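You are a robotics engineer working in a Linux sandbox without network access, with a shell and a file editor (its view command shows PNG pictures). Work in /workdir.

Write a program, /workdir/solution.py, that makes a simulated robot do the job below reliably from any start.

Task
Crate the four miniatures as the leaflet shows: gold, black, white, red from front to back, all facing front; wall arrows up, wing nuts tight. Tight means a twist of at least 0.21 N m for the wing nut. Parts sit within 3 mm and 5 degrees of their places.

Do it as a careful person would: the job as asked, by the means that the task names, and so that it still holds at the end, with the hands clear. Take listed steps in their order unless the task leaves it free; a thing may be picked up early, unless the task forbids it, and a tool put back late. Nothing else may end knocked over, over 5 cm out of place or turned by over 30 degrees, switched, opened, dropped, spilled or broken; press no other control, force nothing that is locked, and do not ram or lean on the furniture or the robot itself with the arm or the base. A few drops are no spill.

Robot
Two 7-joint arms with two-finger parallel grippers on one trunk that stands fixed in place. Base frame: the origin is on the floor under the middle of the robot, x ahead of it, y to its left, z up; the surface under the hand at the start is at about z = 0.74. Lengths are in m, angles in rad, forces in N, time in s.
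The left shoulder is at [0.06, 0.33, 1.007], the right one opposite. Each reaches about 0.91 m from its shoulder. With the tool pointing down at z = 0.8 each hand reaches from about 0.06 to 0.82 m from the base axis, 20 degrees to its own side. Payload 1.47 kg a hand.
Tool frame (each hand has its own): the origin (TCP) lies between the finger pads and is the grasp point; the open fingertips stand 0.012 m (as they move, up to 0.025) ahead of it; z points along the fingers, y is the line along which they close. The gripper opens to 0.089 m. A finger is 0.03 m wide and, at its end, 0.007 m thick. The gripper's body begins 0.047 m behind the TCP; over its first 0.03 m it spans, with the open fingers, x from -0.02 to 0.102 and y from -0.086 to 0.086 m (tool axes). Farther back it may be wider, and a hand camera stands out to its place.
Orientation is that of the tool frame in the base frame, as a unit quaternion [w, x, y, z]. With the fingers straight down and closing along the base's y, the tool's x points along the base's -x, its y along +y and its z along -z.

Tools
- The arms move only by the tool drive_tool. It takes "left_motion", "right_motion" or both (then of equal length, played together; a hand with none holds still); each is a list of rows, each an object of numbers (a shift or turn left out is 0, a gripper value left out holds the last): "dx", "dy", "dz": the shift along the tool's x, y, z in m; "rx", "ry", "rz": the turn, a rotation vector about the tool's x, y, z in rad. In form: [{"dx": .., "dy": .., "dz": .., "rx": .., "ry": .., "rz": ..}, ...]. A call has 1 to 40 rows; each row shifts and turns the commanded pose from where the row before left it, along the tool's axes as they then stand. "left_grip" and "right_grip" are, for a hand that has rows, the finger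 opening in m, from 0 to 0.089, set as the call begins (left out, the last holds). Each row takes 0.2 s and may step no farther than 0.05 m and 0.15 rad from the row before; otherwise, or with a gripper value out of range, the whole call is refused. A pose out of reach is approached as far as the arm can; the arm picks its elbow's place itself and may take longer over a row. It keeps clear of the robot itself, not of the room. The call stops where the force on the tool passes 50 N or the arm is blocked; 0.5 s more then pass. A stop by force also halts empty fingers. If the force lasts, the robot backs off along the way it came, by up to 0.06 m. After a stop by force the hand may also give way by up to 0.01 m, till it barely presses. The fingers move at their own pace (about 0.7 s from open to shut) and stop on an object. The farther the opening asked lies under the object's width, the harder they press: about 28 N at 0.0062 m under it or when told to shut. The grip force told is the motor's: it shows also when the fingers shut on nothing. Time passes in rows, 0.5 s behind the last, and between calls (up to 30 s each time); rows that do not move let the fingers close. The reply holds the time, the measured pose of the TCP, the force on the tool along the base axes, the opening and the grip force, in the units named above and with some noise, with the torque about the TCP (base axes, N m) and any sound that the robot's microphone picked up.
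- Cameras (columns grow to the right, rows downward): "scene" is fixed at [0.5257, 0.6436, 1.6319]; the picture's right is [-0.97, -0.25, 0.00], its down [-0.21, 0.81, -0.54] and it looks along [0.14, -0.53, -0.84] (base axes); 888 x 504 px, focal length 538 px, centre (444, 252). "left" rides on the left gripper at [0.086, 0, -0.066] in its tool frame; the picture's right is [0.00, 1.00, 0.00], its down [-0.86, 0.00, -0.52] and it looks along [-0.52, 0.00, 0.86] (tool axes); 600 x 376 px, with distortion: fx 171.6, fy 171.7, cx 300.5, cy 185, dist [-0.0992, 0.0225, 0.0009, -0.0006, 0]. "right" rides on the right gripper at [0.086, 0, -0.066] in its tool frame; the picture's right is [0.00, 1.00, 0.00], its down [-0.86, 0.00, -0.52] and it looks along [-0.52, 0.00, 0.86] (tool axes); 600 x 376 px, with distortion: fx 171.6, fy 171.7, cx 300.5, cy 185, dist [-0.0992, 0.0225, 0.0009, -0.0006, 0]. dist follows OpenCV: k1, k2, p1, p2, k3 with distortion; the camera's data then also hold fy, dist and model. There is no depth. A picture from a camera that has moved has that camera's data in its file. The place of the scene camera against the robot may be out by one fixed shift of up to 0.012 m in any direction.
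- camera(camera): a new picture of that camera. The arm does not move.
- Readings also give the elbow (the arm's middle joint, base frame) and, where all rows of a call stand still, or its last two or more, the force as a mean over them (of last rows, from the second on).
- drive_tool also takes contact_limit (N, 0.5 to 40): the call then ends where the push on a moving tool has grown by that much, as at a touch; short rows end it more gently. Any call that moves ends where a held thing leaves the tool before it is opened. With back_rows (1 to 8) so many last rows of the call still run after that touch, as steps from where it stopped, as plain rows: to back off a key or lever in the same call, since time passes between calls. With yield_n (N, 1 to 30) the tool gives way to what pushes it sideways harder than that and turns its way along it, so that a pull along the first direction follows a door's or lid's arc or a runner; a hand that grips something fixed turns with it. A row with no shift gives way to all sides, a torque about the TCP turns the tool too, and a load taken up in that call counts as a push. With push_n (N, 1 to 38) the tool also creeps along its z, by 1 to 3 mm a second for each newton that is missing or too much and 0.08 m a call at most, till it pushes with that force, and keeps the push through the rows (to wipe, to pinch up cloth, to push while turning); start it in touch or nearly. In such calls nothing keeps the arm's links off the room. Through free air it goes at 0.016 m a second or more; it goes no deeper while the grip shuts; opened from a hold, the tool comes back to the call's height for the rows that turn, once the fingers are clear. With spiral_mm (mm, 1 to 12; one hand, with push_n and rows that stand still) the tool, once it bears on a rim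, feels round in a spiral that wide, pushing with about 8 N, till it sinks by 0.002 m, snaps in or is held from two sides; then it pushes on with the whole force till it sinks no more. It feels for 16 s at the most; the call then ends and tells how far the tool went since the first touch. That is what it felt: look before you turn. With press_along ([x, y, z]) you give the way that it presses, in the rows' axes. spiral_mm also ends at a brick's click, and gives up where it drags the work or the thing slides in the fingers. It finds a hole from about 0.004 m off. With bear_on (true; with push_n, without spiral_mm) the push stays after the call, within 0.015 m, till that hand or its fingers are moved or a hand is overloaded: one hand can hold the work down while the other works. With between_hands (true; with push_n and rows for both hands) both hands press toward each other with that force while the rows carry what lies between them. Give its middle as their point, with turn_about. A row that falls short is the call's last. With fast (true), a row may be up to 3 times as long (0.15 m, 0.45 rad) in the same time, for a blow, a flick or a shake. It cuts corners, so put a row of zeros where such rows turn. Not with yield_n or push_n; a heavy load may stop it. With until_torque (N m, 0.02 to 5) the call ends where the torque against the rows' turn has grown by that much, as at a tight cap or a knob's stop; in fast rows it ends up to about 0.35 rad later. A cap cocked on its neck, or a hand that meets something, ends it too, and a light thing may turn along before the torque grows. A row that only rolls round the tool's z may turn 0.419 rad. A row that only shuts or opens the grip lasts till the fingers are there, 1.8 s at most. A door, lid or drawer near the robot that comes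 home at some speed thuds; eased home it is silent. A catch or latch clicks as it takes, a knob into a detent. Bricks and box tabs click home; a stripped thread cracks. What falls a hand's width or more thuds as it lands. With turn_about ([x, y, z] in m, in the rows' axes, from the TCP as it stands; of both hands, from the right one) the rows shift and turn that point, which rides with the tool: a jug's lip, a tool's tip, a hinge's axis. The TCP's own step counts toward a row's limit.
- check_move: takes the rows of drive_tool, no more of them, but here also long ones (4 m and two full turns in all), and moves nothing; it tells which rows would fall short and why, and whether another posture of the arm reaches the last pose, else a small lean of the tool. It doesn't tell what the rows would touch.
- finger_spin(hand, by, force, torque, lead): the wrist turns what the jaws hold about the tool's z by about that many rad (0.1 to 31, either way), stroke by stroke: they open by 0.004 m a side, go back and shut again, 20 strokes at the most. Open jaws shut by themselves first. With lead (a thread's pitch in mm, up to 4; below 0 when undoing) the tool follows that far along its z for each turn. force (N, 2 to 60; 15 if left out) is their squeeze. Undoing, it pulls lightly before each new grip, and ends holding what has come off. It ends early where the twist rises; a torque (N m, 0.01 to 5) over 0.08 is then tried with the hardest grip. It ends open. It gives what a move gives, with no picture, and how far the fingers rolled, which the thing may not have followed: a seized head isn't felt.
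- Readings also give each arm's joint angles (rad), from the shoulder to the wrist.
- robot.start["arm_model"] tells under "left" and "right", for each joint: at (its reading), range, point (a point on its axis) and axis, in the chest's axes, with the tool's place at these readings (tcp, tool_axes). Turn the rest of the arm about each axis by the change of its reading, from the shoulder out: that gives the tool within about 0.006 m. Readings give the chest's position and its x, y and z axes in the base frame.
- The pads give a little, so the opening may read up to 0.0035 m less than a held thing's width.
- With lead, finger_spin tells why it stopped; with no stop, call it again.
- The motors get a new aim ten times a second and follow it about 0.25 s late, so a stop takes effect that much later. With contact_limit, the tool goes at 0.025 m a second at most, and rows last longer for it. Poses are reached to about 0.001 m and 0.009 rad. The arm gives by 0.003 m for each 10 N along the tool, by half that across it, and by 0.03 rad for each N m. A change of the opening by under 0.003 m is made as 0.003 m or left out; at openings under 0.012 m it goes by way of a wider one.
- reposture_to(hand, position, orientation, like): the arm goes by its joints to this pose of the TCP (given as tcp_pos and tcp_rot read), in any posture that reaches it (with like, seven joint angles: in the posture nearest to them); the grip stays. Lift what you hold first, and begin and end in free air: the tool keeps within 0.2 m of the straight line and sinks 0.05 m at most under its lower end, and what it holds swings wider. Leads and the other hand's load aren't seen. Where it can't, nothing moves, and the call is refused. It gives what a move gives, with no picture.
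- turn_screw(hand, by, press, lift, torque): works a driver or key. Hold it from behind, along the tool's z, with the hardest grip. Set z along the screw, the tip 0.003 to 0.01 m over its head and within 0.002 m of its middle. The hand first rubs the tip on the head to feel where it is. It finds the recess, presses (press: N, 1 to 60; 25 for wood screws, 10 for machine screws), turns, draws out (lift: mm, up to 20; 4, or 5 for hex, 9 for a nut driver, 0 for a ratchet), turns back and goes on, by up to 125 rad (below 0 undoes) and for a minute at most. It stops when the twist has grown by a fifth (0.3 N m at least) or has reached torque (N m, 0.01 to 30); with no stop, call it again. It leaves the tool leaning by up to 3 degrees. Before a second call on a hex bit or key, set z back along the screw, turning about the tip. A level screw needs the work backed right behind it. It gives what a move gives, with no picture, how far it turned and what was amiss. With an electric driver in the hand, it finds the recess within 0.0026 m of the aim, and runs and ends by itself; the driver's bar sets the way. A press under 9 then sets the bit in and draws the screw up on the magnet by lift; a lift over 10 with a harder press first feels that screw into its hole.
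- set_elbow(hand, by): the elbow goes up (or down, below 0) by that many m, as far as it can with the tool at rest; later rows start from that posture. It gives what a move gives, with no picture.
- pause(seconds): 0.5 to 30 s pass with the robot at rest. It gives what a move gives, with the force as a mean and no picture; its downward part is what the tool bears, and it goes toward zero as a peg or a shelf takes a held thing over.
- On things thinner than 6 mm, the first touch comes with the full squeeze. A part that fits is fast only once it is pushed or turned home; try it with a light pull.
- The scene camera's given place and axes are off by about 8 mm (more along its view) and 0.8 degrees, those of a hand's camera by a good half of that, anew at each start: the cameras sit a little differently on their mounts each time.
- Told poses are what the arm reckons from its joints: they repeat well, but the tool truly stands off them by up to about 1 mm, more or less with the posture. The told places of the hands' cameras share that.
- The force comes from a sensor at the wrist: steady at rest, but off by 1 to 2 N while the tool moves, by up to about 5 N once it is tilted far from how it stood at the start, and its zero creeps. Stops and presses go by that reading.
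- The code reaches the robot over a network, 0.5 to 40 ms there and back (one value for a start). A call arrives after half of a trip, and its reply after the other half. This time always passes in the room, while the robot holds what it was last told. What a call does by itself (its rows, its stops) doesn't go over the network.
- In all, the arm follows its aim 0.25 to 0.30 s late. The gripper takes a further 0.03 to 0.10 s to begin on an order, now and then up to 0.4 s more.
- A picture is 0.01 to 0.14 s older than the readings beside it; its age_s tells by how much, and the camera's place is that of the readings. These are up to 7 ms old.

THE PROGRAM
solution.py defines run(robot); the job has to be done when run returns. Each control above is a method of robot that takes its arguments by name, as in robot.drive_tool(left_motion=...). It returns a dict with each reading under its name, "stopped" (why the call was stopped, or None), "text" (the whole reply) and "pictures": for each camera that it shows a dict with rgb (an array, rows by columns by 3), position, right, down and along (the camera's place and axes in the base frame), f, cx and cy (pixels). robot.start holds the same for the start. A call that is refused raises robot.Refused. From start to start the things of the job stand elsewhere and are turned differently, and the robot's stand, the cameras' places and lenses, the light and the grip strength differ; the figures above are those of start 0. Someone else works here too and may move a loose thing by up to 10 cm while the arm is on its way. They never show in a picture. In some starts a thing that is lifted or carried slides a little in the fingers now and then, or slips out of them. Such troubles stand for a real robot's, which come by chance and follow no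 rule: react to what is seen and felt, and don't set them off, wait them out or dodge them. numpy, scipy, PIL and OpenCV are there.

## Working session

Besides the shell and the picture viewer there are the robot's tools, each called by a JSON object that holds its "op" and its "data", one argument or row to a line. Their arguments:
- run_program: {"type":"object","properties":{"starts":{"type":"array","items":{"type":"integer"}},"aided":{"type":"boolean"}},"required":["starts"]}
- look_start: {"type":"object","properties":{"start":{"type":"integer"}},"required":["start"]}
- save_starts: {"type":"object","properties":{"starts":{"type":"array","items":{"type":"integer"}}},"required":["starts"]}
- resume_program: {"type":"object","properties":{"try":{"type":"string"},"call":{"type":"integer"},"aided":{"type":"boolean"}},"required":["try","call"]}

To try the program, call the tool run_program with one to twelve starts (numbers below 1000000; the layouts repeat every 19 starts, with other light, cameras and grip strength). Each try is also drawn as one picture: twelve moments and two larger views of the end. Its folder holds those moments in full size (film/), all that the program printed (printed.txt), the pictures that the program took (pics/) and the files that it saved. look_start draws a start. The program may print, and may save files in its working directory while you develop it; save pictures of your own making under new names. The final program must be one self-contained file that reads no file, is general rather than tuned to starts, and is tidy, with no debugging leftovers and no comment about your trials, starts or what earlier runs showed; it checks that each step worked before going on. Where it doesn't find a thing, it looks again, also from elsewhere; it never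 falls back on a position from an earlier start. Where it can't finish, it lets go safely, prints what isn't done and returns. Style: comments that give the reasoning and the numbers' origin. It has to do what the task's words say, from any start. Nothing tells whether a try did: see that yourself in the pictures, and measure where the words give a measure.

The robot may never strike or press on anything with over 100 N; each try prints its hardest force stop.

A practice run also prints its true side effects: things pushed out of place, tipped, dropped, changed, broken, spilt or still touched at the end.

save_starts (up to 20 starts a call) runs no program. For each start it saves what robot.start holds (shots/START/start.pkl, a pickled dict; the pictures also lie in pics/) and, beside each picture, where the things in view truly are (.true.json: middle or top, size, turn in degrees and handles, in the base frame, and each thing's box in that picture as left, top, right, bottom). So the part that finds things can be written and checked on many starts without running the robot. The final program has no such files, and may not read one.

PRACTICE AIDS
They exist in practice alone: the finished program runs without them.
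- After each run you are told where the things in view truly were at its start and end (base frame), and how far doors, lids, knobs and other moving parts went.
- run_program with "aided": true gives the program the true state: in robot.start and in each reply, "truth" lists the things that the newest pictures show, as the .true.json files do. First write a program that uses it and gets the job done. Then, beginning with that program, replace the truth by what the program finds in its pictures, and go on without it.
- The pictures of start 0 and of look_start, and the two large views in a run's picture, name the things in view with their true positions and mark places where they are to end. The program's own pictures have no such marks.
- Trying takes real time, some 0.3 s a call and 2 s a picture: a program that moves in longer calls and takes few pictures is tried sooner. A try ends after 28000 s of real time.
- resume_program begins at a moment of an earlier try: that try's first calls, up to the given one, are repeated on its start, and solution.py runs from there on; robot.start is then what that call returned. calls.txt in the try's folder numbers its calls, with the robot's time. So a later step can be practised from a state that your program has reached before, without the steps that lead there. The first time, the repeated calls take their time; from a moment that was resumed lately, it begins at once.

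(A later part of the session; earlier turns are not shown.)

```bash
cd /workdir && cat src/50_find.py
```

```text
# ------------------------------------------------------------------ finding things

# A colour is told by three logarithms against the mat's colour in the same camera, which takes
# out light and colour cast: green, red over green, blue over green.  Middle and spread of each:
COLOURS = {
    "mat": ((-0.05, 0.0, 0.0), (0.35, 0.05, 0.05)),
    "bench": ((-0.05, 0.43, -0.24), (0.25, 0.06, 0.06)),
    "wood": ((0.38, 0.34, -0.17), (0.22, 0.06, 0.06)),
    "black comb": ((-0.6, 0.21, 0.18), (0.3, 0.06, 0.06)),
    "blue comb": ((0.15, -0.19, 0.42), (0.45, 0.08, 0.09)),
    "batten": ((-0.4, 0.46, -0.03), (0.3, 0.08, 0.08)),
    "paper": ((0.7, 0.22, 0.08), (0.25, 0.06, 0.08)),
    "gold": ((0.2, 0.45, -0.8), (0.5, 0.12, 0.25)),
    "red": ((-0.4, 1.0, 0.09), (0.5, 0.3, 0.1)),
}


def features(view):
    red, green, blue = np.log((cv2.GaussianBlur(view.rgb, (0, 0), 0.7) + 3) / np.float32(view.mount.colour + 3)).transpose(2, 0, 1)
    return np.array([green, red - green, blue - green])


def likeness(view, *names):
    """For each pixel, how likely it has one of these colours rather than another."""
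    if view.likely is None:
        seen = features(view).transpose(1, 2, 0)
        scores = {name: np.exp(-0.5 * (((seen - np.float32(middle)) / np.float32(spread)) ** 2).sum(-1))
                  for name, (middle, spread) in COLOURS.items()}
        total = sum(scores.values()) + 0.003        # the rest is "none of them"
        view.likely = {name: score / total for name, score in scores.items()}
    return sum(view.likely[name] for name in names)


class Chart:
    """A level grid, in which several pictures are laid over each other.
    What the known things or the fingers cover is left out."""

    def __init__(self, frame, xs, ys, cell, views, known=()):
        self.frame, self.cell, self.views = frame, cell, views
        self.xs, self.ys = np.arange(*xs, cell), np.arange(*ys, cell)
        self.grid = np.stack(np.meshgrid(self.xs, self.ys, [0.0], indexing="ij"), -1)[:, :, 0]
        self.bare = [np.float32(~view.covered(known)) for view in views]

    def draw(self, layers, height):
        """The mean of each view's layers at that height, near views counting most, and where any shows it."""
        total, weights = 0.0, 1e-9
        for view, bare in zip(self.views, self.bare):
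            points = apply(inverse(view.camera) @ self.frame @ shift(z=height), self.grid)
            pixels = view.project(points)
            weight = view.inside(pixels) * view.colours(pixels, bare) / np.linalg.norm(points, axis=-1) ** 3
            total = total + weight * np.array([view.colours(pixels, np.float32(a)) for a in layers(view)])
            weights = weights + weight
        return *np.float32(total / weights), np.float32(weights > 1)

    def oddness(self, height):
        """How far each cell's colour is from its surroundings (0 to 1), and where it is shown.
        The board's rim and the wood's grain run along the chart's axes, so a median along
        one of them keeps these and loses only small things.  Shade counts little."""
        *layers, shown = self.draw(features, height)
        layers, distances = np.array(layers), []
        for axis in (1, 2):
            index = np.arange(layers.shape[axis])
            copies = [layers.take(index + round(k * 0.009 / self.cell), axis, mode="clip") for k in range(-4, 5)]
            distances.append((((layers - np.median(copies, axis=0)).T / (0.4, 0.07, 0.07)).T ** 2).sum(0))
        distance = np.min(distances, axis=0)
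        return np.float32(distance / (distance + 1)), shown

    def mean(self, values, shown, kernel, doubt=0.15):
        """The values' mean under the kernel; it shrinks where little of the kernel is shown."""
        kernel = np.float32(kernel / kernel.sum())
        total, count = (cv2.filter2D(a, -1, kernel, borderType=cv2.BORDER_CONSTANT) for a in (values * shown, shown))
        return total / (count * (1 - doubt) + doubt)

    def rectangles(self, inner, outer, shown, size, yaws, allowed, count, border=8 * MM):
        """The best places, as (score, pose), for a rectangle that is inner within and outer round it."""
        half = int((np.hypot(*size) / 2 + 1.5 * border) / self.cell) + 2
        x, y = np.mgrid[-half:half + 1, -half:half + 1] * self.cell
        scores = []
        for yaw in yaws:
            outside = np.maximum(np.abs(x * np.cos(yaw) + y * np.sin(yaw)) - size[0] / 2,
                                 np.abs(y * np.cos(yaw) - x * np.sin(yaw)) - size[1] / 2)
            scores.append(self.mean(inner, shown, outside < 0)
                          * self.mean(outer, shown, (outside > self.cell) & (outside < self.cell + border)))
        best, yaws, found = np.max(scores, axis=0) * allowed, yaws[np.argmax(scores, axis=0)], []
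        for _ in range(count):
            row, column = np.unravel_index(best.argmax(), best.shape)
            place = flat(self.xs[row], self.ys[column], 0, yaws[row, column])
            found.append((best[row, column], self.frame @ place))
            best[(np.abs(apply(inverse(place), self.grid)[..., :2]) < 0.8 * np.array(size)).all(-1)] = 0
        return found


def find_board(views, height):
    """The green mat with wood round it, somewhere ahead where both arms can work.  Colour cast moves
    red over green by less than the 0.4 that lies between the two, so this needs no reference colour."""
    def layers(view):
        redness = np.log((view.rgb[..., 0] + 3) / (view.rgb[..., 1] + 3))
        return redness < 0.06, redness > 0.15

    chart = Chart(shift(z=height), (0.05, 1.0), (-0.8, 0.8), 5 * MM, views)
    (score, place), = chart.rectangles(*chart.draw(layers, 0), 2 * MM * np.array(MAT), np.arange(-20, 21, 2) * DEG,
                                       np.abs(chart.ys) < 0.25, 1, 20 * MM)
    # Parts cover about half of the mat, so the board scores 0.35 to 0.5.
    return place if score > 0.25 else None


def mat_colour(views, board):
    spots = apply(board.pose, [(x * MM, y * MM, 0) for x in range(-150, 150, 10) for y in range(-410, 410, 10)])
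    seen = np.vstack([v.colours(p)[v.inside(p)] for v in views for p in [v.pixels(spots)]])
    return np.median(seen[(seen[:, 1] > 0.96 * seen[:, 0]) & (seen[:, 1] > seen[:, 2]) & (seen[:, 1] > 30)], axis=0)


GROUND = ("mat", "bench", "wood")
PAINT = {"black comb": ("black comb",), "blue comb": ("blue comb",), "batten": ("batten",),
         "lid": ("wood",), "crate": ("wood",), "wall": ("wood",)}
# The rolls about its length in which each kind of part can come to rest, in degrees.
RESTS = {"black comb": (0, 90, -90, 180), "blue comb": (0, 90, -90, 180), "batten": (0, 90),
         "lid": (0,), "crate": (0,), "nut": (0, 90)}


def resting(kind, roll):
    """A part's pose over the middle of the spot on which it rests, and its size as it lies."""
    rolled = turn(x=roll * DEG)
    corners = apply(rolled, SHAPES[kind].corners)
    low, high = corners.min(0), corners.max(0)
    return shift(*-(low + high)[:2] / 2, -low[2]) @ rolled, high - low


def nearest_views(views, point, count=3):
    showing = [v for v in views if v.inside(v.pixels(point), 25) and not v.covered([])[tuple(np.int32(v.pixels(point))[::-1])]]
    return sorted(showing, key=lambda v: np.linalg.norm(v.camera[:3, 3] - point))[:count]


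def agreement(thing, views, things):
    """How much of a part's outline has its colour, less what has it just outside."""
    inside, outside = [], []
    for view in views:
        body, bare = view.outline(thing), ~view.covered([t for t in things if t is not thing and t.kind != "board"])
        like = 1 - likeness(view, *GROUND) if thing.kind == "nut" else likeness(view, *PAINT[thing.kind])
        inside.append(like[body & bare])
        outside.append(like[view.outline(thing, grow=4) & ~view.outline(thing, grow=1) & bare])
    inside, outside = np.concatenate(inside), np.concatenate(outside)
    return inside.sum() / (len(inside) + 20) - outside.sum() / (len(outside) + 20)


def overhangs(thing, board):
    corners = apply(inverse(board.pose) @ thing.pose, thing.shape.corners)
    return (np.abs(corners[:, :2]) / MM - MAT).max() > BOARD_RIM


def slack_at_rest(thing, board):
    """How far a fit may move a part that lies about.  On the board it lies level;
    over the board's edge it may be rolled or lie lower."""
    sunk, rolled = (0.004, 0.1) if overhangs(thing, board) else (0.0007, 0.005)
    upright = np.abs(thing.pose[2, :3]) > 0.7
    return np.r_[np.where(upright, sunk, 0.004), np.where(upright, 0.05, [rolled, rolled / 3, rolled / 3])]


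def bed(thing, board):
    """A fit leaves a part up to 1 mm in or over the board; this lays it level on it.
    A nut's body lies on the board or on the bench; if it has rolled onto a wing, level jaws still take it."""
    if thing.kind == "nut":
        pose = inverse(board.pose) @ thing.pose
        (x, y, _), body = apply(pose, [(0, 0, 9 * MM), (0, 0, NUT_BODY / 2 * MM)])
        ground = -BOARD_THICK * MM * ((np.abs(body[:2]) / MM - MAT).max() > BOARD_RIM)
        roll, yaw = (0, yaw_of(pose)) if pose[2, 2] > 0.7 else (90, np.arctan2(pose[0, 2], -pose[1, 2]))
        thing.pose = board.pose @ flat(x, y, ground, yaw) @ resting("nut", roll)[0]
    elif not overhangs(thing, board):
        up = thing.pose[:3, :3].T @ board.pose[:3, 2]
        middle = shift(*thing.shape.bounds.mean(0))
        pose = thing.pose @ middle @ turn(*np.cross(np.round(up), up)) @ inverse(middle)
        thing.pose = shift(z=-apply(inverse(board.pose) @ pose, thing.shape.corners)[:, 2].min()) @ pose


def settle(kind, place, views, board, things):
    """Tries each way in which a part may lie at this place.  Returns the best as (score, thing)."""
    tries, odds = [], []
    for roll, spin in itertools.product(RESTS[kind], (0, 90) if kind in ("lid", "crate") else (0,)):
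        thing = Thing(kind, place @ turn(z=spin * DEG) @ resting(kind, roll)[0])
        tries.append(thing)
        if overhangs(thing, board) and kind not in ("lid", "crate"):
            # With one side on the bench, 9 mm lower, it is rolled by about 20 degrees.
            tries += [Thing(kind, place @ shift(z=-6 * MM) @ resting(kind, roll + 18 * side)[0]) for side in SIDES]
        odds += [0.85 if roll else 1.0] * (len(tries) - len(odds))      # in doubt, it is right side up
    scores = [fit(views, [t], {t: slack_at_rest(t, board)}, things, (7, 4, 2))[0][0] * agreement(t, views, things) * odd
              for t, odd in zip(tries, odds)]
    if DEBUG: print(kind,np.round(scores,2),[int(np.degrees(np.arccos(t.pose[2,2]))) for t in tries])
    return max(scores), tries[np.argmax(scores)]


def search(kind, chart, board, things, allowed, count):
    """The likeliest parts of a kind in a chart, best first.  The colour gives places;
    the model's edges then tell the exact pose, and which side is up."""
    height = {"lid": LID_THICK, "crate": FLOOR}.get(kind, SHAPES[kind].bounds[1, 2] / MM * 0.7) * MM
    inner, shown = chart.draw(lambda view: [likeness(view, *PAINT[kind])], height)
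    places = chart.rectangles(inner, 1 - inner, shown, resting(kind, 0)[1][:2], np.arange(0, 180, 5) * DEG,
                              allowed, count + 1)
    found = []
    for score, place in places:
        if score > 0.15 and len(found) < count:
            # True parts score 0.3 to 0.85, patches of like colour up to 0.2.
            score, thing = settle(kind, place, nearest_views(chart.views, place[:3, 3], 4), board, things)
            found += [thing] * int(score > 0.25)
    return found


def settle_nut(place, views, board, things):
    """The nut near a place, as (score, thing).  It is bright metal that mirrors the mat, so it is told
    by being unlike its surroundings: each way it may lie is drawn as each camera would see it on the
    ground, and the best matches are fitted by their edges."""
    x, y, _ = apply(inverse(board.pose), place[:3, 3])
    outside = max(abs(x) / MM - MAT[0], abs(y) / MM - MAT[1]) - BOARD_RIM
    ground = board.pose @ shift(x, y, -np.clip(outside / 2, 0, BOARD_THICK) * MM)
    maps = []
    for view in views:
        odd, shown = Chart(ground, (-0.05, 0.0505), (-0.05, 0.0505), MM, [view], things).oddness(0)
        maps.append((odd - 0.45) * shown)

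    def match(pose):
        """The score for each shift by up to 12 mm."""
        total = 0
        for view, odd in zip(views, maps):
            eye, mask = apply(inverse(ground), view.camera[:3, 3]), np.zeros((77, 77), np.uint8)
            for solid in SHAPES["nut"].solids:
                rays = apply(pose, solid.corners) - eye
                cells = (eye - rays * eye[2] / rays[:, 2:])[:, 1::-1] / MM + 38
                cv2.fillConvexPoly(mask, cv2.convexHull(np.int32(cells * 16)), 1, shift=4)
            total = total + cv2.matchTemplate(odd, np.float32(mask), cv2.TM_CCORR)
        return total / len(views)

    tries = []
    for roll, yaws in ((0, range(0, 180, 15)), (90, range(0, 360, 15))):
        rest, matches = resting("nut", roll)[0], []
        for yaw in yaws:
            scores = match(turn(z=yaw * DEG) @ rest)
            row, column = np.unravel_index(scores.argmax(), scores.shape)
            matches.append((scores.max(), flat((row - 12) * MM, (column - 12) * MM, 0, yaw * DEG) @ rest))
        for _, pose in sorted(matches, key=lambda m: -m[0])[:2]:
            nut = Thing("nut", ground @ pose)
            slack = slack_at_rest(nut, board) * [0.5, 0.5, 0.5, 3, 3, 3]
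            slack[3:] = slack[3:].clip(0.1 if roll else 0, None)        # lying, it rocks on its round body
            (support, _), = fit(views, [nut], {nut: slack}, things, (3, 2, 2))
            cover = match(inverse(ground) @ nut.pose)[12, 12]
            tries.append((support ** 2 * max(cover, 0) ** 0.5 / 10, nut))
            if DEBUG: print('   ',roll,'%.2f %.0f'%(support,cover),end='')
    if DEBUG: print()
    return max(tries, key=lambda t: t[0])


def search_nuts(chart, board, things, allowed, count):
    odd, shown = chart.oddness(4 * MM)
    cells = apply(chart.frame @ shift(z=6 * MM), chart.grid).reshape(-1, 3)
    bare = np.all([t.shape.clearance(apply(inverse(t.pose), cells), 0.01) > 5 * MM for t in things], axis=0).reshape(odd.shape)
    found = []
    for score, place in chart.rectangles(odd, 1 - odd, shown * bare, (0.02, 0.02), np.zeros(1), allowed & bare, count + 5):
        if score > 0.25 and all(gap(place, nut.pose)[0] > 0.018 for _, nut in found):
            others = things + [nut for score, nut in found if score > 0.2]
            found.append(settle_nut(place, nearest_views(chart.views, place[:3, 3]), board, others))
    return sorted(found, key=lambda f: -f[0])


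def bench_edges(views, board):
    """Where the bench ends in front of the board and on its right, there at the room's wall (board's frame)."""
    chart = Chart(board.pose, (-0.4, 0.15), (-0.9, 0.4), 4 * MM, views)
    wood, shown = chart.draw(lambda view: [likeness(view, "bench", "wood")], -BOARD_THICK * MM)
    edges = []
    for axis, (places, across) in enumerate(((chart.xs, chart.ys), (chart.ys, chart.xs))):
        beside = np.abs(across) < MAT[1 - axis] * MM
        seen, wooden = (a.compress(beside, 1 - axis).sum(1 - axis) for a in (shown, wood * shown))
        ended = (wooden < 0.25 * seen) & (places < -(MAT[axis] + BOARD_RIM + 20) * MM)
        edges.append(places[ended].max(initial=places[0]))
    return edges


def face_colour(thing, views, things, xs, ys, zs, normal):
    """The median colour features of a patch (mm) on a part's face, or None if no picture shows it."""
    spots, seen = np.array(list(itertools.product(xs, ys, zs))) * MM, np.zeros((0, 3))
    for view in views:
        pose = view.to_camera(thing)
        points = apply(pose, spots)
        pixels = view.project(points)
        # At a glancing angle the patch would be only a few pixels deep.
        facing = -points @ pose[:3, :3] @ normal / (points ** 2).sum(1) > 1.2
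        good = facing & view.inside(pixels) & ~view.hidden(points, [t for t in things if t is not thing])
        if good.any():
            seen = np.vstack([seen, view.colours(pixels[good], features(view).transpose(1, 2, 0))])
    return np.median(seen, axis=0) if len(seen) >= len(spots) / 2 else None


def frame_colour(frame, views, things):
    """Gold lacks blue, red lacks green; black and white differ by brightness alone."""
    seen = face_colour(frame, views, things, range(-55, 56, 10), (-2, 0, 2), (FRAME_HEIGHT,), (0, 0, 1))
    if seen is None:
        return None
    green, red, blue = seen
    return "gold" if blue < -0.35 else "red" if red > 0.6 else "white" if green > 0.2 else "black"


def faces_forward(frame, views, things):
    """Whether the picture is on the model's -y side: its sky is grey or blue, the back is brown."""
    votes = []
    for side in SIDES:
        seen = face_colour(frame, views, things, range(-40, 41, 10), (5 * side,), (56, 62, 68), (0, side, 0))
        if seen is not None:
            votes.append(side * (seen[1] - seen[2] - 0.42))
    if DEBUG: print('  facing',np.array(votes))
    return sum(votes) > 0 if votes else None


def arrows_up(wall, views, things):
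    """The arrows stand on a red bar 35 mm over the wall's lower edge; the same spot under the upper edge is bare."""
    for side in SIDES:
        low, high = (face_colour(wall, views, things, (-4, 0, 4), (2.5 * side,), zs, (0, side, 0))
                     for zs in ((34, 35, 36), (76, 77, 78)))
        if DEBUG and low is not None and high is not None: print('  arrows',low[1]-high[1])
        if low is not None and high is not None and abs(low[1] - high[1]) > 0.08:
            return low[1] > high[1]
    return None


def rack_places(kind, board):
    y = FRAME_RACK_Y if kind == "miniature" else WALL_RACK_Y
    return [board.pose @ flat(x * MM, y * MM, 0, -np.pi / 2) for x in RACK_X]


# A part in a rack is held across, leans a little, and can slide along.
IN_RACK = (0.01, 0.001, 0.0007, 0.01, 0.003, 0.005)
DEBUG=0
```

```bash
cd /workdir && cat src/60_plan.py src/70_job.py
```

```text
# ------------------------------------------------------------------ planning

Hold = collections.namedtuple("Hold", "pose width cost")        # the tool in the part's frame
Way = collections.namedtuple("Way", "poses angles opening cost")  # from a grasp up into free air
Move = collections.namedtuple("Move", "arm hold source goal target")

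# Where the fingers take each kind of part, in mm: its width, the heights of the fingertips over
# its underside, and the places along it; best first.  Tips stay 1.5 mm or more over what it rests on.
GRIPS = {
    "black comb": (26, (9, 13), (0, 32, -32)),
    "blue comb": (26, (16.5,), (0, 32, -32)),
    "miniature": (13, (72, 78), (0, 25, -25)),
    "wall": (5, (95,), (0, 25, -25)),
    "lid": (20, (8,), (0, 20, -20)),
    "batten": (18, (2.5,), (0, 30, -30, 62, -62)),
    "nut": (2.5, (NUT_BODY + 0.7,), (0,)),
}
FINGER = 15.0       # half a finger's width, mm


def hold_at(tips, yaw, lean, width, cost):
    """The hold that has the middle of the fingertips' edge at this point (mm)."""
    pose = pointing_down(np.array(tips) * MM, yaw, lean * DEG) @ shift(z=-tip_reach(width * MM))
    return Hold(pose, width * MM, cost)


@functools.lru_cache(maxsize=None)
def holds(kind):
    """The ways to hold a part, best first.  A lean along the part brings far and near places into reach."""
    width, heights, places = GRIPS[kind]
    found = []
    for yaw, lean, height, along in itertools.product((0, np.pi), range(-40, 70, 10), heights, places):
        # With a lean, one corner of the tip is the lowest; it keeps that height.  A nut's round body
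        # lies under the tip's middle, not under the corner.
        rise = (6.5 if kind == "nut" else FINGER) * abs(np.sin(lean * DEG))
        if kind != "nut" or abs(lean) <= 30:
            found.append(hold_at((along, 0, height + rise), yaw, lean, width,
                                 (lean / 20) ** 2 + abs(along) / 12 + heights.index(height) - lean / 400))
    # To stand a part up that lies on its side, the fingers close along it and come in aslant.
    for side, camera, slant in itertools.product(SIDES, SIDES, (35, 45, 55)):
        sine, cosine = np.sin(slant * DEG), np.cos(slant * DEG)
        if kind == "black comb":        # the middle tooth; one corner over the ground, one over the back
            y, z, width = FINGER * cosine - 11.5, FINGER * sine + COMB_BACK + 1.5, 18
        elif kind == "nut":     # the wing tips (at z = 16), as deep in the pad's corner as the ground allows
            deep = 5.3 / (sine + cosine)
            y, z, width = (FINGER - deep) * cosine - deep * sine, 16 - (FINGER - deep) * sine - deep * cosine, 32
        else:
            continue
        found.append(hold_at((0, side * y, z), side * camera * np.pi / 2, -camera * slant, width, 6 + abs(slant - 45) / 15))
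    if kind == "nut":
        # Only to lay it elsewhere, from above: by the wing tips, end to end, or by the top of its body.
        for cost, (tips, yaw, width) in enumerate([((0, -5.3, 12), 90, 32), ((0, -5.3, 4), 90, 32), ((0, -5.3, 26), 90, 32),
                                                   ((0, -5.3, 9), 0, 18), ((0, 3.5, 4), 0, 8)]):
            for side in (0, 180):
                pose = turn(x=-np.pi / 2) @ hold_at(apply(turn(x=np.pi / 2), tips), (yaw + side) * DEG, 0, width, 0).pose
                found.append(Hold(pose, width * MM, 8 + cost))
    return sorted(found, key=lambda hold: hold.cost)


class Room:
    """What is known to stand where, and ways for the arms through it."""

    ROOMY = 0.025       # kept on swings, whose exact path the robot chooses
    CLOSE = 0.0008      # kept by the fingers on straight moves

    def __init__(self, arms):
        self.arms, self.things, self.fixtures = arms, [], []
        arms[0].other, arms[1].other = arms[::-1]

    def furnish(self, board, front, right):
        """The bench, the wall on its right, the shelves (from 1.45 m) and the leaflet.  That stands anywhere
        behind the board and leans back by more than 30 degrees, so a wedge along the board is kept free."""
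        back, top = MAT[0] + BOARD_RIM + 5, (1.45 - board.pose[2, 3]) / MM
        solids = (box((front / MM, 900), (-900, 900), (-60, -BOARD_THICK), drawn=False),
                  box((-1200, 900), (right / MM - 100, right / MM), (-300, 900), drawn=False),
                  box((-900, 900), (-900, 900), (top, top + 100), drawn=False),
                  slab(((back, -BOARD_THICK), (back + 190, 300), (900, 300), (900, -BOARD_THICK)), (-300, 700), drawn=False))
        self.fixtures = [Thing("fixture", board.pose, Shape([solid])) for solid in solids]

    def near(self, low, high, skip):
        """The standing things whose bounds reach into a box."""
        return [t for t in self.things + self.fixtures if t.hand is None and t not in skip
                and (t.extent[0] < high).all() and (t.extent[1] > low).all()]

    def clearance(self, movers, skip=(), far=ROOMY):
        """How near the (shape, pose) pairs come to anything, up to far."""
        for shape, pose in movers:
            skin = apply(pose, shape.skin)
            for thing in self.near(skin.min(0) - far, skin.max(0) + far, skip):
                far = min(far, thing.shape.clearance(apply(inverse(thing.pose), skin), far).min(),
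                          shape.clearance(apply(inverse(pose) @ thing.pose, thing.shape.skin), far).min())
                if far <= 0:
                    return far
        return far

    def link_clearance(self, arm, angles, theirs):
        """How near an arm's links come to the room and to the balls round the other arm."""
        balls, least = arm.linkage.bulges(angles), self.ROOMY
        for thing in self.near(balls[:, :3].min(0) - 0.1, balls[:, :3].max(0) + 0.1, ()):
            least = min(least, (thing.shape.clearance(apply(inverse(thing.pose), balls[:, :3])) - balls[:, 3]).min())
        mine = arm.hull(angles)
        return min(least, (np.linalg.norm(mine[:, None, :3] - theirs[:, :3], axis=2) - mine[:, 3:] - theirs[:, 3]).min())

    def posture(self, arm, tool, near=None):
        """Joint angles for a tool pose with the links clear and the other arm parked, or None.
        Folded back farther than 1.2 rad at the shoulder, the robot refuses to swing."""
        angles = arm.linkage.solve(tool, near)
        clear = angles is not None and angles[1] > -1.2 and self.link_clearance(arm, angles, arm.other.parked_hull) > 0.012
        return angles if clear else None

    def way(self, arm, part, pose, hold):
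        """The way by which an arm lifts a part from this pose (or brings it there), or None."""
        tool = pose @ hold.pose
        angles = self.posture(arm, tool)
        if angles is None:
            return None
        # Under 12 mm the fingers would go by way of a wider opening.
        for cost, opening in enumerate(np.maximum(hold.width + np.array([0.014, 0.009, 0.005]), 0.013)):
            gripper = gripper_shape(opening)
            if all(self.clearance([(gripper, shift(z=z) @ tool)], [part], 0.003) > self.CLOSE for z in (0, 0.015)):
                break
        else:
            return None
        # Better an arm on its own side, with the wrist's roll far from its stops.
        cost = 0.4 * cost + 15 * max(-tool[1, 3] * arm.side - 0.12, 0) + 0.3 * max(abs(angles[6]) - 2.4, 0)
        if part.kind == "nut" and tool[2, 3] > 0.85:        # on its stud, it will be turned clockwise
            cost += max(-arm.linkage.wrist_up * angles[6], 0)
        poses, carried, free = [tool], inverse(hold.pose), None
        inward = unit((arm.linkage.shoulder - tool[:3, 3]) * (1, 1, 0))
        while len(poses) < 20:
            # Straight up while that is in reach; then, once the part is free, up and toward the shoulder.
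            for step in (np.array([0, 0, 0.02]), 0.02 * inward + (0, 0, 0.01)):
                tool = shift(*step) @ poses[-1]
                movers = [(gripper, tool), (part.shape, tool @ carried)]
                higher = self.posture(arm, tool, angles)
                if higher is not None and self.clearance(movers[:1 + step[:2].any()], [part], 0.005) > (
                        0.004 if step[:2].any() else self.CLOSE):
                    cost += 0.15 * step[:2].any()
                    break
            else:
                return free
            poses, angles = poses + [tool], higher
            if tool[2, 3] - poses[0][2, 3] > 0.075 and self.clearance(movers, [part]) >= self.ROOMY:
                free = Way(poses, angles, opening, cost)
                low = np.vstack([apply(at, shape.corners) for shape, at in movers]).min(0)
                if not self.near(np.r_[tool[:2, 3] - 0.13, low[2] - self.ROOMY], tool[:3, 3] + 0.13, [part] + self.fixtures):
                    break
        return free

    def best_move(self, part, pose, goals, dearest=np.inf):
        """The cheapest way for one arm to take a part from this pose to one of the goals, or None."""
        best, least = None, np.inf
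        for hold in holds(part.kind):
            if hold.cost >= least or hold.cost > dearest:
                break
            for arm in self.arms:
                tools = [at @ hold.pose for at in goals]
                if not arm.linkage.may_reach(pose @ hold.pose) or not any(map(arm.linkage.may_reach, tools)):
                    continue
                source = self.way(arm, part, pose, hold)
                for goal in goals if source else ():
                    target = self.way(arm, part, goal, hold)
                    if target:
                        cost = hold.cost + source.cost + target.cost + 0.1 * np.abs(source.angles - target.angles).max()
                        if cost < least and self.joins(arm, part, hold, source, target):
                            best, least = Move(arm, hold, source, goal, target), cost
                        if len(goals) > 4:
                            break
            least -= 0.05 if best else 0        # a fair move ends the search soon
        return best

    def joins(self, arm, part, hold, source, target):
        """Whether there are routes to the one way, and with the part from there to the other."""
        empty, theirs = [(gripper_shape(source.opening), np.eye(4))], arm.other.parked_hull
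        loaded = empty + [(part.shape, inverse(hold.pose))]
        return (self.route(arm, arm.park, source.angles, empty, theirs)
                and self.route(arm, source.angles, target.angles, loaded, theirs, [part]))

    def route(self, arm, start, goal, carried, theirs, skip=()):
        """Postures that lead from start to goal with room all round, or None.  carried lists the
        (shape, pose) pairs on the tool.  Raising the shoulder gives the detours."""
        def room(angles):
            tool = arm.linkage.forward(angles)[0]
            return min(self.clearance([(shape, tool @ pose) for shape, pose in carried], skip),
                       self.link_clearance(arm, angles, theirs) + 0.008)

        def free(a, b):
            count = int(np.abs((b - a) * (12, 12, 8, 10, 6, 6, 4)).max()) + 1
            return all(room(a + (b - a) * (k + 1) / count) > needed for k in range(count))

        needed, raised = min(0.018, 0.8 * room(start), 0.8 * room(goal)), -np.eye(7)[1]
        options = [[]] + [vias for up in (0.15, -0.1, 0.3, 0.5) for vias in (
            [(start + goal) / 2 + up * raised], [start + up * raised], [goal + up * raised],
            [start + up * raised, goal + up * raised])] + [[arm.park], [start + 0.3 * raised, arm.park, goal + 0.3 * raised]]
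        for vias in options:
            if all(via[1] > -1.25 for via in vias) and all(map(free, [start] + vias, vias + [goal])):
                return vias + [goal]
        return None

    def camera_posture(self, arm, point, distance, yaw):
        """A posture from which the camera looks down at a point, about as asked; or None."""
        for farther, aside, lean in itertools.product((1, 1.15, 1.35), (0, 25, -25, 55, -55), (20, 5, 35, -10, 50)):
            tool = pointing_down((0, 0, 0), yaw + aside * DEG, lean * DEG)
            camera = tool @ TOLD_MOUNT
            tool[:3, 3] = point - camera[:3, 3] - farther * distance * camera[:3, 2]
            angles = self.posture(arm, tool)
            if angles is not None and self.clearance([(gripper_shape(arm.opening), tool)]) >= self.ROOMY:
                return angles
        return None

    def watch_postures(self, arm, point, theirs):
        """Postures, nearest first, from which the camera sees a point from the front corner on the arm's own
        side.  The hand stands upright enough to fit in there; the point lies toward the wide picture's side."""
        for distance, bearing, mirror in itertools.product((0.17, 0.2, 0.24, 0.28, 0.33), (50, 65, 35, 80), SIDES):
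            yaw = np.pi - arm.side * bearing * DEG
            away = turn(z=yaw)[:3, 0]
            tool = turn(*30 * DEG * np.cross((0, 0, 1), away)) @ pointing_down((0, 0, 0), yaw + mirror * np.pi / 2, 20 * DEG)
            tool[:3, 3] = point + distance * (away + (0, 0, 0.55)) - (tool @ TOLD_MOUNT)[:3, 3]
            angles = self.posture(arm, tool)
            if (angles is not None and self.link_clearance(arm, angles, theirs) > 0.02
                    and self.clearance([(gripper_shape(arm.opening), tool)]) >= self.ROOMY):
                yield angles


# ------------------------------------------------------------------ the cell: moving about and looking

class Trouble(Exception):
    """A step did not work out."""


class Missing(Trouble):
    def __init__(self, part):
        super().__init__(f"the {part.kind} is not where it should be")
        self.part = part


LOOSE_PARTS = {"lid": 1, "blue comb": 2, "black comb": 2, "batten": 2, "nut": 4}
# How far fits may move a camera's mount, and the board or the crate; both stand level.
MOUNT_SLACK = (0.005, 0.005, 0.005, 0.01, 0.01, 0.01)
LEVEL = (0.004, 0.004, 0.003, 0.002, 0.002, 0.02)


def note(*a): pass


class Cell:
    """The arms, and what they have found on the bench."""

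    def __init__(self, robot):
        self.robot = robot
        self.arms = self.left, self.right = [Arm(robot, hand) for hand in ("left", "right")]
        self.room = Room(self.arms)
        self.things = self.room.things
        self.board = self.crate = self.edges = None

    def parts(self, kind, placed=False):
        return [t for t in self.things if t.kind == kind and (t.seat is not None) == placed]

    def swing(self, arm, angles):
        """Takes an arm to a posture past the other one as it stands.  False if it didn't get there."""
        carried = [(gripper_shape(arm.opening), np.eye(4))] + ([(arm.held.shape, arm.held.pose)] if arm.held else [])
        route = self.room.route(arm, arm.angles, angles, carried, arm.other.hull(arm.other.angles))
        if not route:
            return False
        arrived = all(map(arm.swing, route))
        arm.parked = arrived and angles is arm.park
        return arrived

    def go(self, arm, angles):
        """Takes an arm to a posture, with the other one parked."""
        if angles is not arm.park and not arm.other.parked:
            self.go(arm.other, arm.other.park)
        for _ in range(3):
            if self.swing(arm, angles):
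                return
            note('go failed', arm.hand, arm.angles, angles, arm.reply['stopped'])
            arm.parked = False
            arm.move(shift(z=0.04) @ arm.pose, contact_limit=10)
        raise Trouble(f"the {arm.hand} arm found no way")

    def look_at(self, arm, point, distance, yaw):
        """A list with one picture of a point, or with none if the arm can't look there."""
        angles = self.room.camera_posture(arm, np.array(point), distance, yaw * DEG)
        if angles is None:
            return []
        self.go(arm, angles)
        return [arm.look()]

    def scan(self, arm, spots, distance):
        """Pictures of (x, y, yaw) spots on the board."""
        return [view for x, y, yaw in spots
                for view in self.look_at(arm, apply(self.board.pose, (x, y, 0)), distance, yaw)]

    def place_board(self, views):
        pose = find_board(views, 0.74 + BOARD_THICK * MM)
        if pose is not None:
            self.board = Thing("board", pose)
            for arm in self.arms:
                arm.mount.colour = mat_colour([v for v in views if v.hand == arm.hand], self.board)
            self.edges = bench_edges(views, self.board)
            self.room.furnish(self.board, *self.edges)
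        return pose is not None

    def chart(self, views, cell, around=None):
        """A chart of the bench, or of 0.25 m of it round a point, and where on it something can lie."""
        xs, ys = (self.edges[0] - 0.05, 0.27), (self.edges[1], 0.47)
        if around is not None:
            xs, ys = (np.clip(np.add(at, (-0.25, 0.25)), *limits)
                      for at, limits in zip(apply(inverse(self.board.pose), around), (xs, ys)))
        known = [t for t in self.things if t is not self.board and t.hand is None]
        chart = Chart(self.board.pose, xs, ys, cell, views, known)
        return chart, known, (chart.xs[:, None] > self.edges[0] + 0.005) & (chart.xs[:, None] < 0.2) & (chart.ys > self.edges[1] + 0.02)

    def find(self, kind, views, count, around=None):
        """Up to that many parts of a kind that are not known yet."""
        chart, known, allowed = self.chart(views, 2 * MM if kind == "nut" else 3 * MM, around)
        if kind == "nut":
            return [nut for score, nut in search_nuts(chart, self.board, known, allowed, count)[:count] if score > 0.18]
        return search(kind, chart, self.board, known + [self.board], allowed, count)

    def survey(self):
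        """Finds the board, calibrates the cameras on it and on the crate, and finds all parts."""
        views = [arm.view(self.robot.start["pictures"][arm.hand]) for arm in self.arms]
        if not self.place_board(views):
            for arm in self.arms:
                arm.swing(arm.park)
                views.append(arm.look())
            if not self.place_board(views):
                raise Trouble("the board is not in sight")
        # Until the parts are known, all over the board counts as taken up to the studs' height.
        self.things.append(Thing("fixture", self.board.pose, Shape([box((-200, 200), (-500, 430), (0, 140), drawn=False)])))
        views += self.scan(self.right, [(0, -0.25, 0)], 0.42) + self.scan(self.left, [(0, 0.25, 0)], 0.42)
        self.place_board(views)
        racked = [Thing(kind, pose) for kind in ("miniature", "wall") for pose in rack_places(kind, self.board)]
        self.things[:] = [self.board] + racked
        self.crate = self.spot_crate(views)
        self.things.append(self.crate)
        views += self.scan(self.left, [(0.04, 0.27, 0), (-0.06, 0.27, 0)], 0.32)
        middle = apply(self.crate.pose, (0, 0, 0.06))
        for arm, yaws in ((self.left, (70, 0, -100)), (self.right, (100, 0, -70))):
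            views += [view for yaw in yaws for view in self.look_at(arm, middle - (0.04, 0, 0), 0.26, yaw)]
        self.calibrate(views[2:])
        views += self.scan(self.right, [(-0.09, -0.16, 0), (0.08, -0.2, 20), (0.06, -0.4, 20), (-0.09, -0.4, 0)], 0.28)
        self.sort_racks(racked, views[2:])
        self.find_loose(views[2:], LOOSE_PARTS)
        self.refine(views[2:])

    def spot_crate(self, views):
        """The crate's floor is a wooden square like the lid, but lies nearer the board's middle."""
        chart, _, allowed = self.chart(views, 4 * MM)
        wood, shown = chart.draw(lambda view: [likeness(view, "wood", "bench")], FLOOR * MM)
        (score, place), = chart.rectangles(wood, 1 - wood, shown, (0.176, 0.176), np.arange(-20, 21, 4) * DEG,
                                           (np.abs(chart.xs[:, None]) < 0.1) & (np.abs(chart.ys) < 0.12), 1)
        note('crate', score, as_six(inverse(self.board.pose) @ place) * 1000)
        if score < 0.15:
            raise Trouble("the crate is not in sight")
        return Thing("crate", place)

    def calibrate(self, views):
        """The mounts are up to 20 mm off.  Crate and board bring them close; only then are the fingers,
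        which lie so near that they shift by many pixels, found where the model has them."""
        free = {self.crate: LEVEL, self.board: LEVEL, **{arm.mount: MOUNT_SLACK for arm in self.arms}}
        known = [self.crate, self.board]
        for targets, reaches in ((known, (14, 9, 5, 3)), (known + [v.gripper for v in views], (8, 5, 3, 2))):
            support = fit(views, targets, free, self.things, reaches)
        note('calibrated', np.round([s[0] for s in support], 2), [as_six(inverse(TOLD_MOUNT) @ a.mount.pose) * 1000 for a in self.arms])
        if min(support[0][0], support[1][0]) < 0.5:
            raise Trouble("the cameras could not be calibrated")
        self.edges = bench_edges(views, self.board)
        self.room.furnish(self.board, *self.edges)

    def sort_racks(self, racked, views):
        places = [pose for kind in ("miniature", "wall") for pose in rack_places(kind, self.board)]
        for part, part.pose in zip(racked, places):
            near = nearest_views(views, part.middle, 4)
            support = fit(near, [part], {part: IN_RACK}, self.things)[0][0]
            if part.kind == "miniature":
                part.colour = frame_colour(part, near, self.things)
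            note(part.kind, part.colour, round(support, 2))

    def find_loose(self, views, counts):
        """Finds the parts that lie about; for any that are missing, it looks again from elsewhere."""
        for spots in ([], [(-0.14, -0.05, 40), (-0.14, -0.3, -40), (0.1, -0.3, 50), (0, -0.48, -30)], [(-0.14, 0.15, 0), (0, 0.3, 40)]):
            for x, y, yaw in spots:
                views = views + self.scan(self.right if y < 0 else self.left, [(x, y, yaw)], 0.25)
            missing = {kind: count - sum(t.kind == kind for t in self.things) for kind, count in counts.items()}
            for kind, count in missing.items():
                found = self.find(kind, views, count) if count else []
                self.things += found
                missing[kind] -= len(found)
            note('missing', missing)
            if not any(missing.values()):
                return

    def refine(self, views):
        """All parts and both mounts together: the more is seen from different places, the better the mounts."""
        parts = [t for t in self.things if t.kind in GRIPS and t.kind != "nut"]
        free = {t: IN_RACK if t.kind in ("miniature", "wall") else slack_at_rest(t, self.board) for t in parts}
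        free.update({self.crate: LEVEL, self.board: LEVEL, **{arm.mount: MOUNT_SLACK for arm in self.arms}})
        fit(views, parts + [self.crate, self.board] + [v.gripper for v in views], free, self.things, (3, 2))
        for thing in parts + [self.crate]:
            bed(thing, self.board)
        note('refined', [as_six(inverse(TOLD_MOUNT) @ a.mount.pose) * 1000 for a in self.arms])

    def nearer_arm(self, point):
        return self.left if point[1] > 0.05 else self.right

    def look_closer(self, nut):
        """From 0.15 m a pixel is 1 mm, which a nut needs."""
        arm = self.nearer_arm(nut.middle)
        views = [view for yaw in (0, 70, -70) for view in self.look_at(arm, nut.middle, 0.15, yaw)]
        others = [t for t in self.things if t not in (nut, self.board) and t.hand is None]
        score, found = settle_nut(shift(*nut.middle), views, self.board, others) if views else (1, nut)
        note('   closer %.2f' % score, nut.middle * 1000, '->', found.middle * 1000, 'x', found.pose[:3, 0], 'z', found.pose[:3, 2], [v.n for v in views])
        if score < 0.18:
            raise Missing(nut)
        nut.pose, nut.vague = found.pose, False
        bed(nut, self.board)

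    def seek(self, part):
        """Looks for a part that has been moved or has fallen: round its last place, then all over the bench."""
        self.things.remove(part)
        place = np.r_[part.middle[:2], self.board.pose[2, 3]]
        views = [view for offset, yaw in (((0, 0, 0), 0), ((-0.04, -0.07, 0), 50), ((-0.04, 0.07, 0), -50))
                 for view in self.look_at(self.nearer_arm(place), place + offset, 0.26, yaw)]
        if part.kind in LOOSE_PARTS:
            self.things += self.find(part.kind, views, 1, place)
            self.find_loose(views, {part.kind: LOOSE_PARTS[part.kind]})
        note('SOUGHT', part.kind, part.middle * 1000, [t.middle * 1000 for t in self.parts(part.kind)], [v.n for v in views])
```

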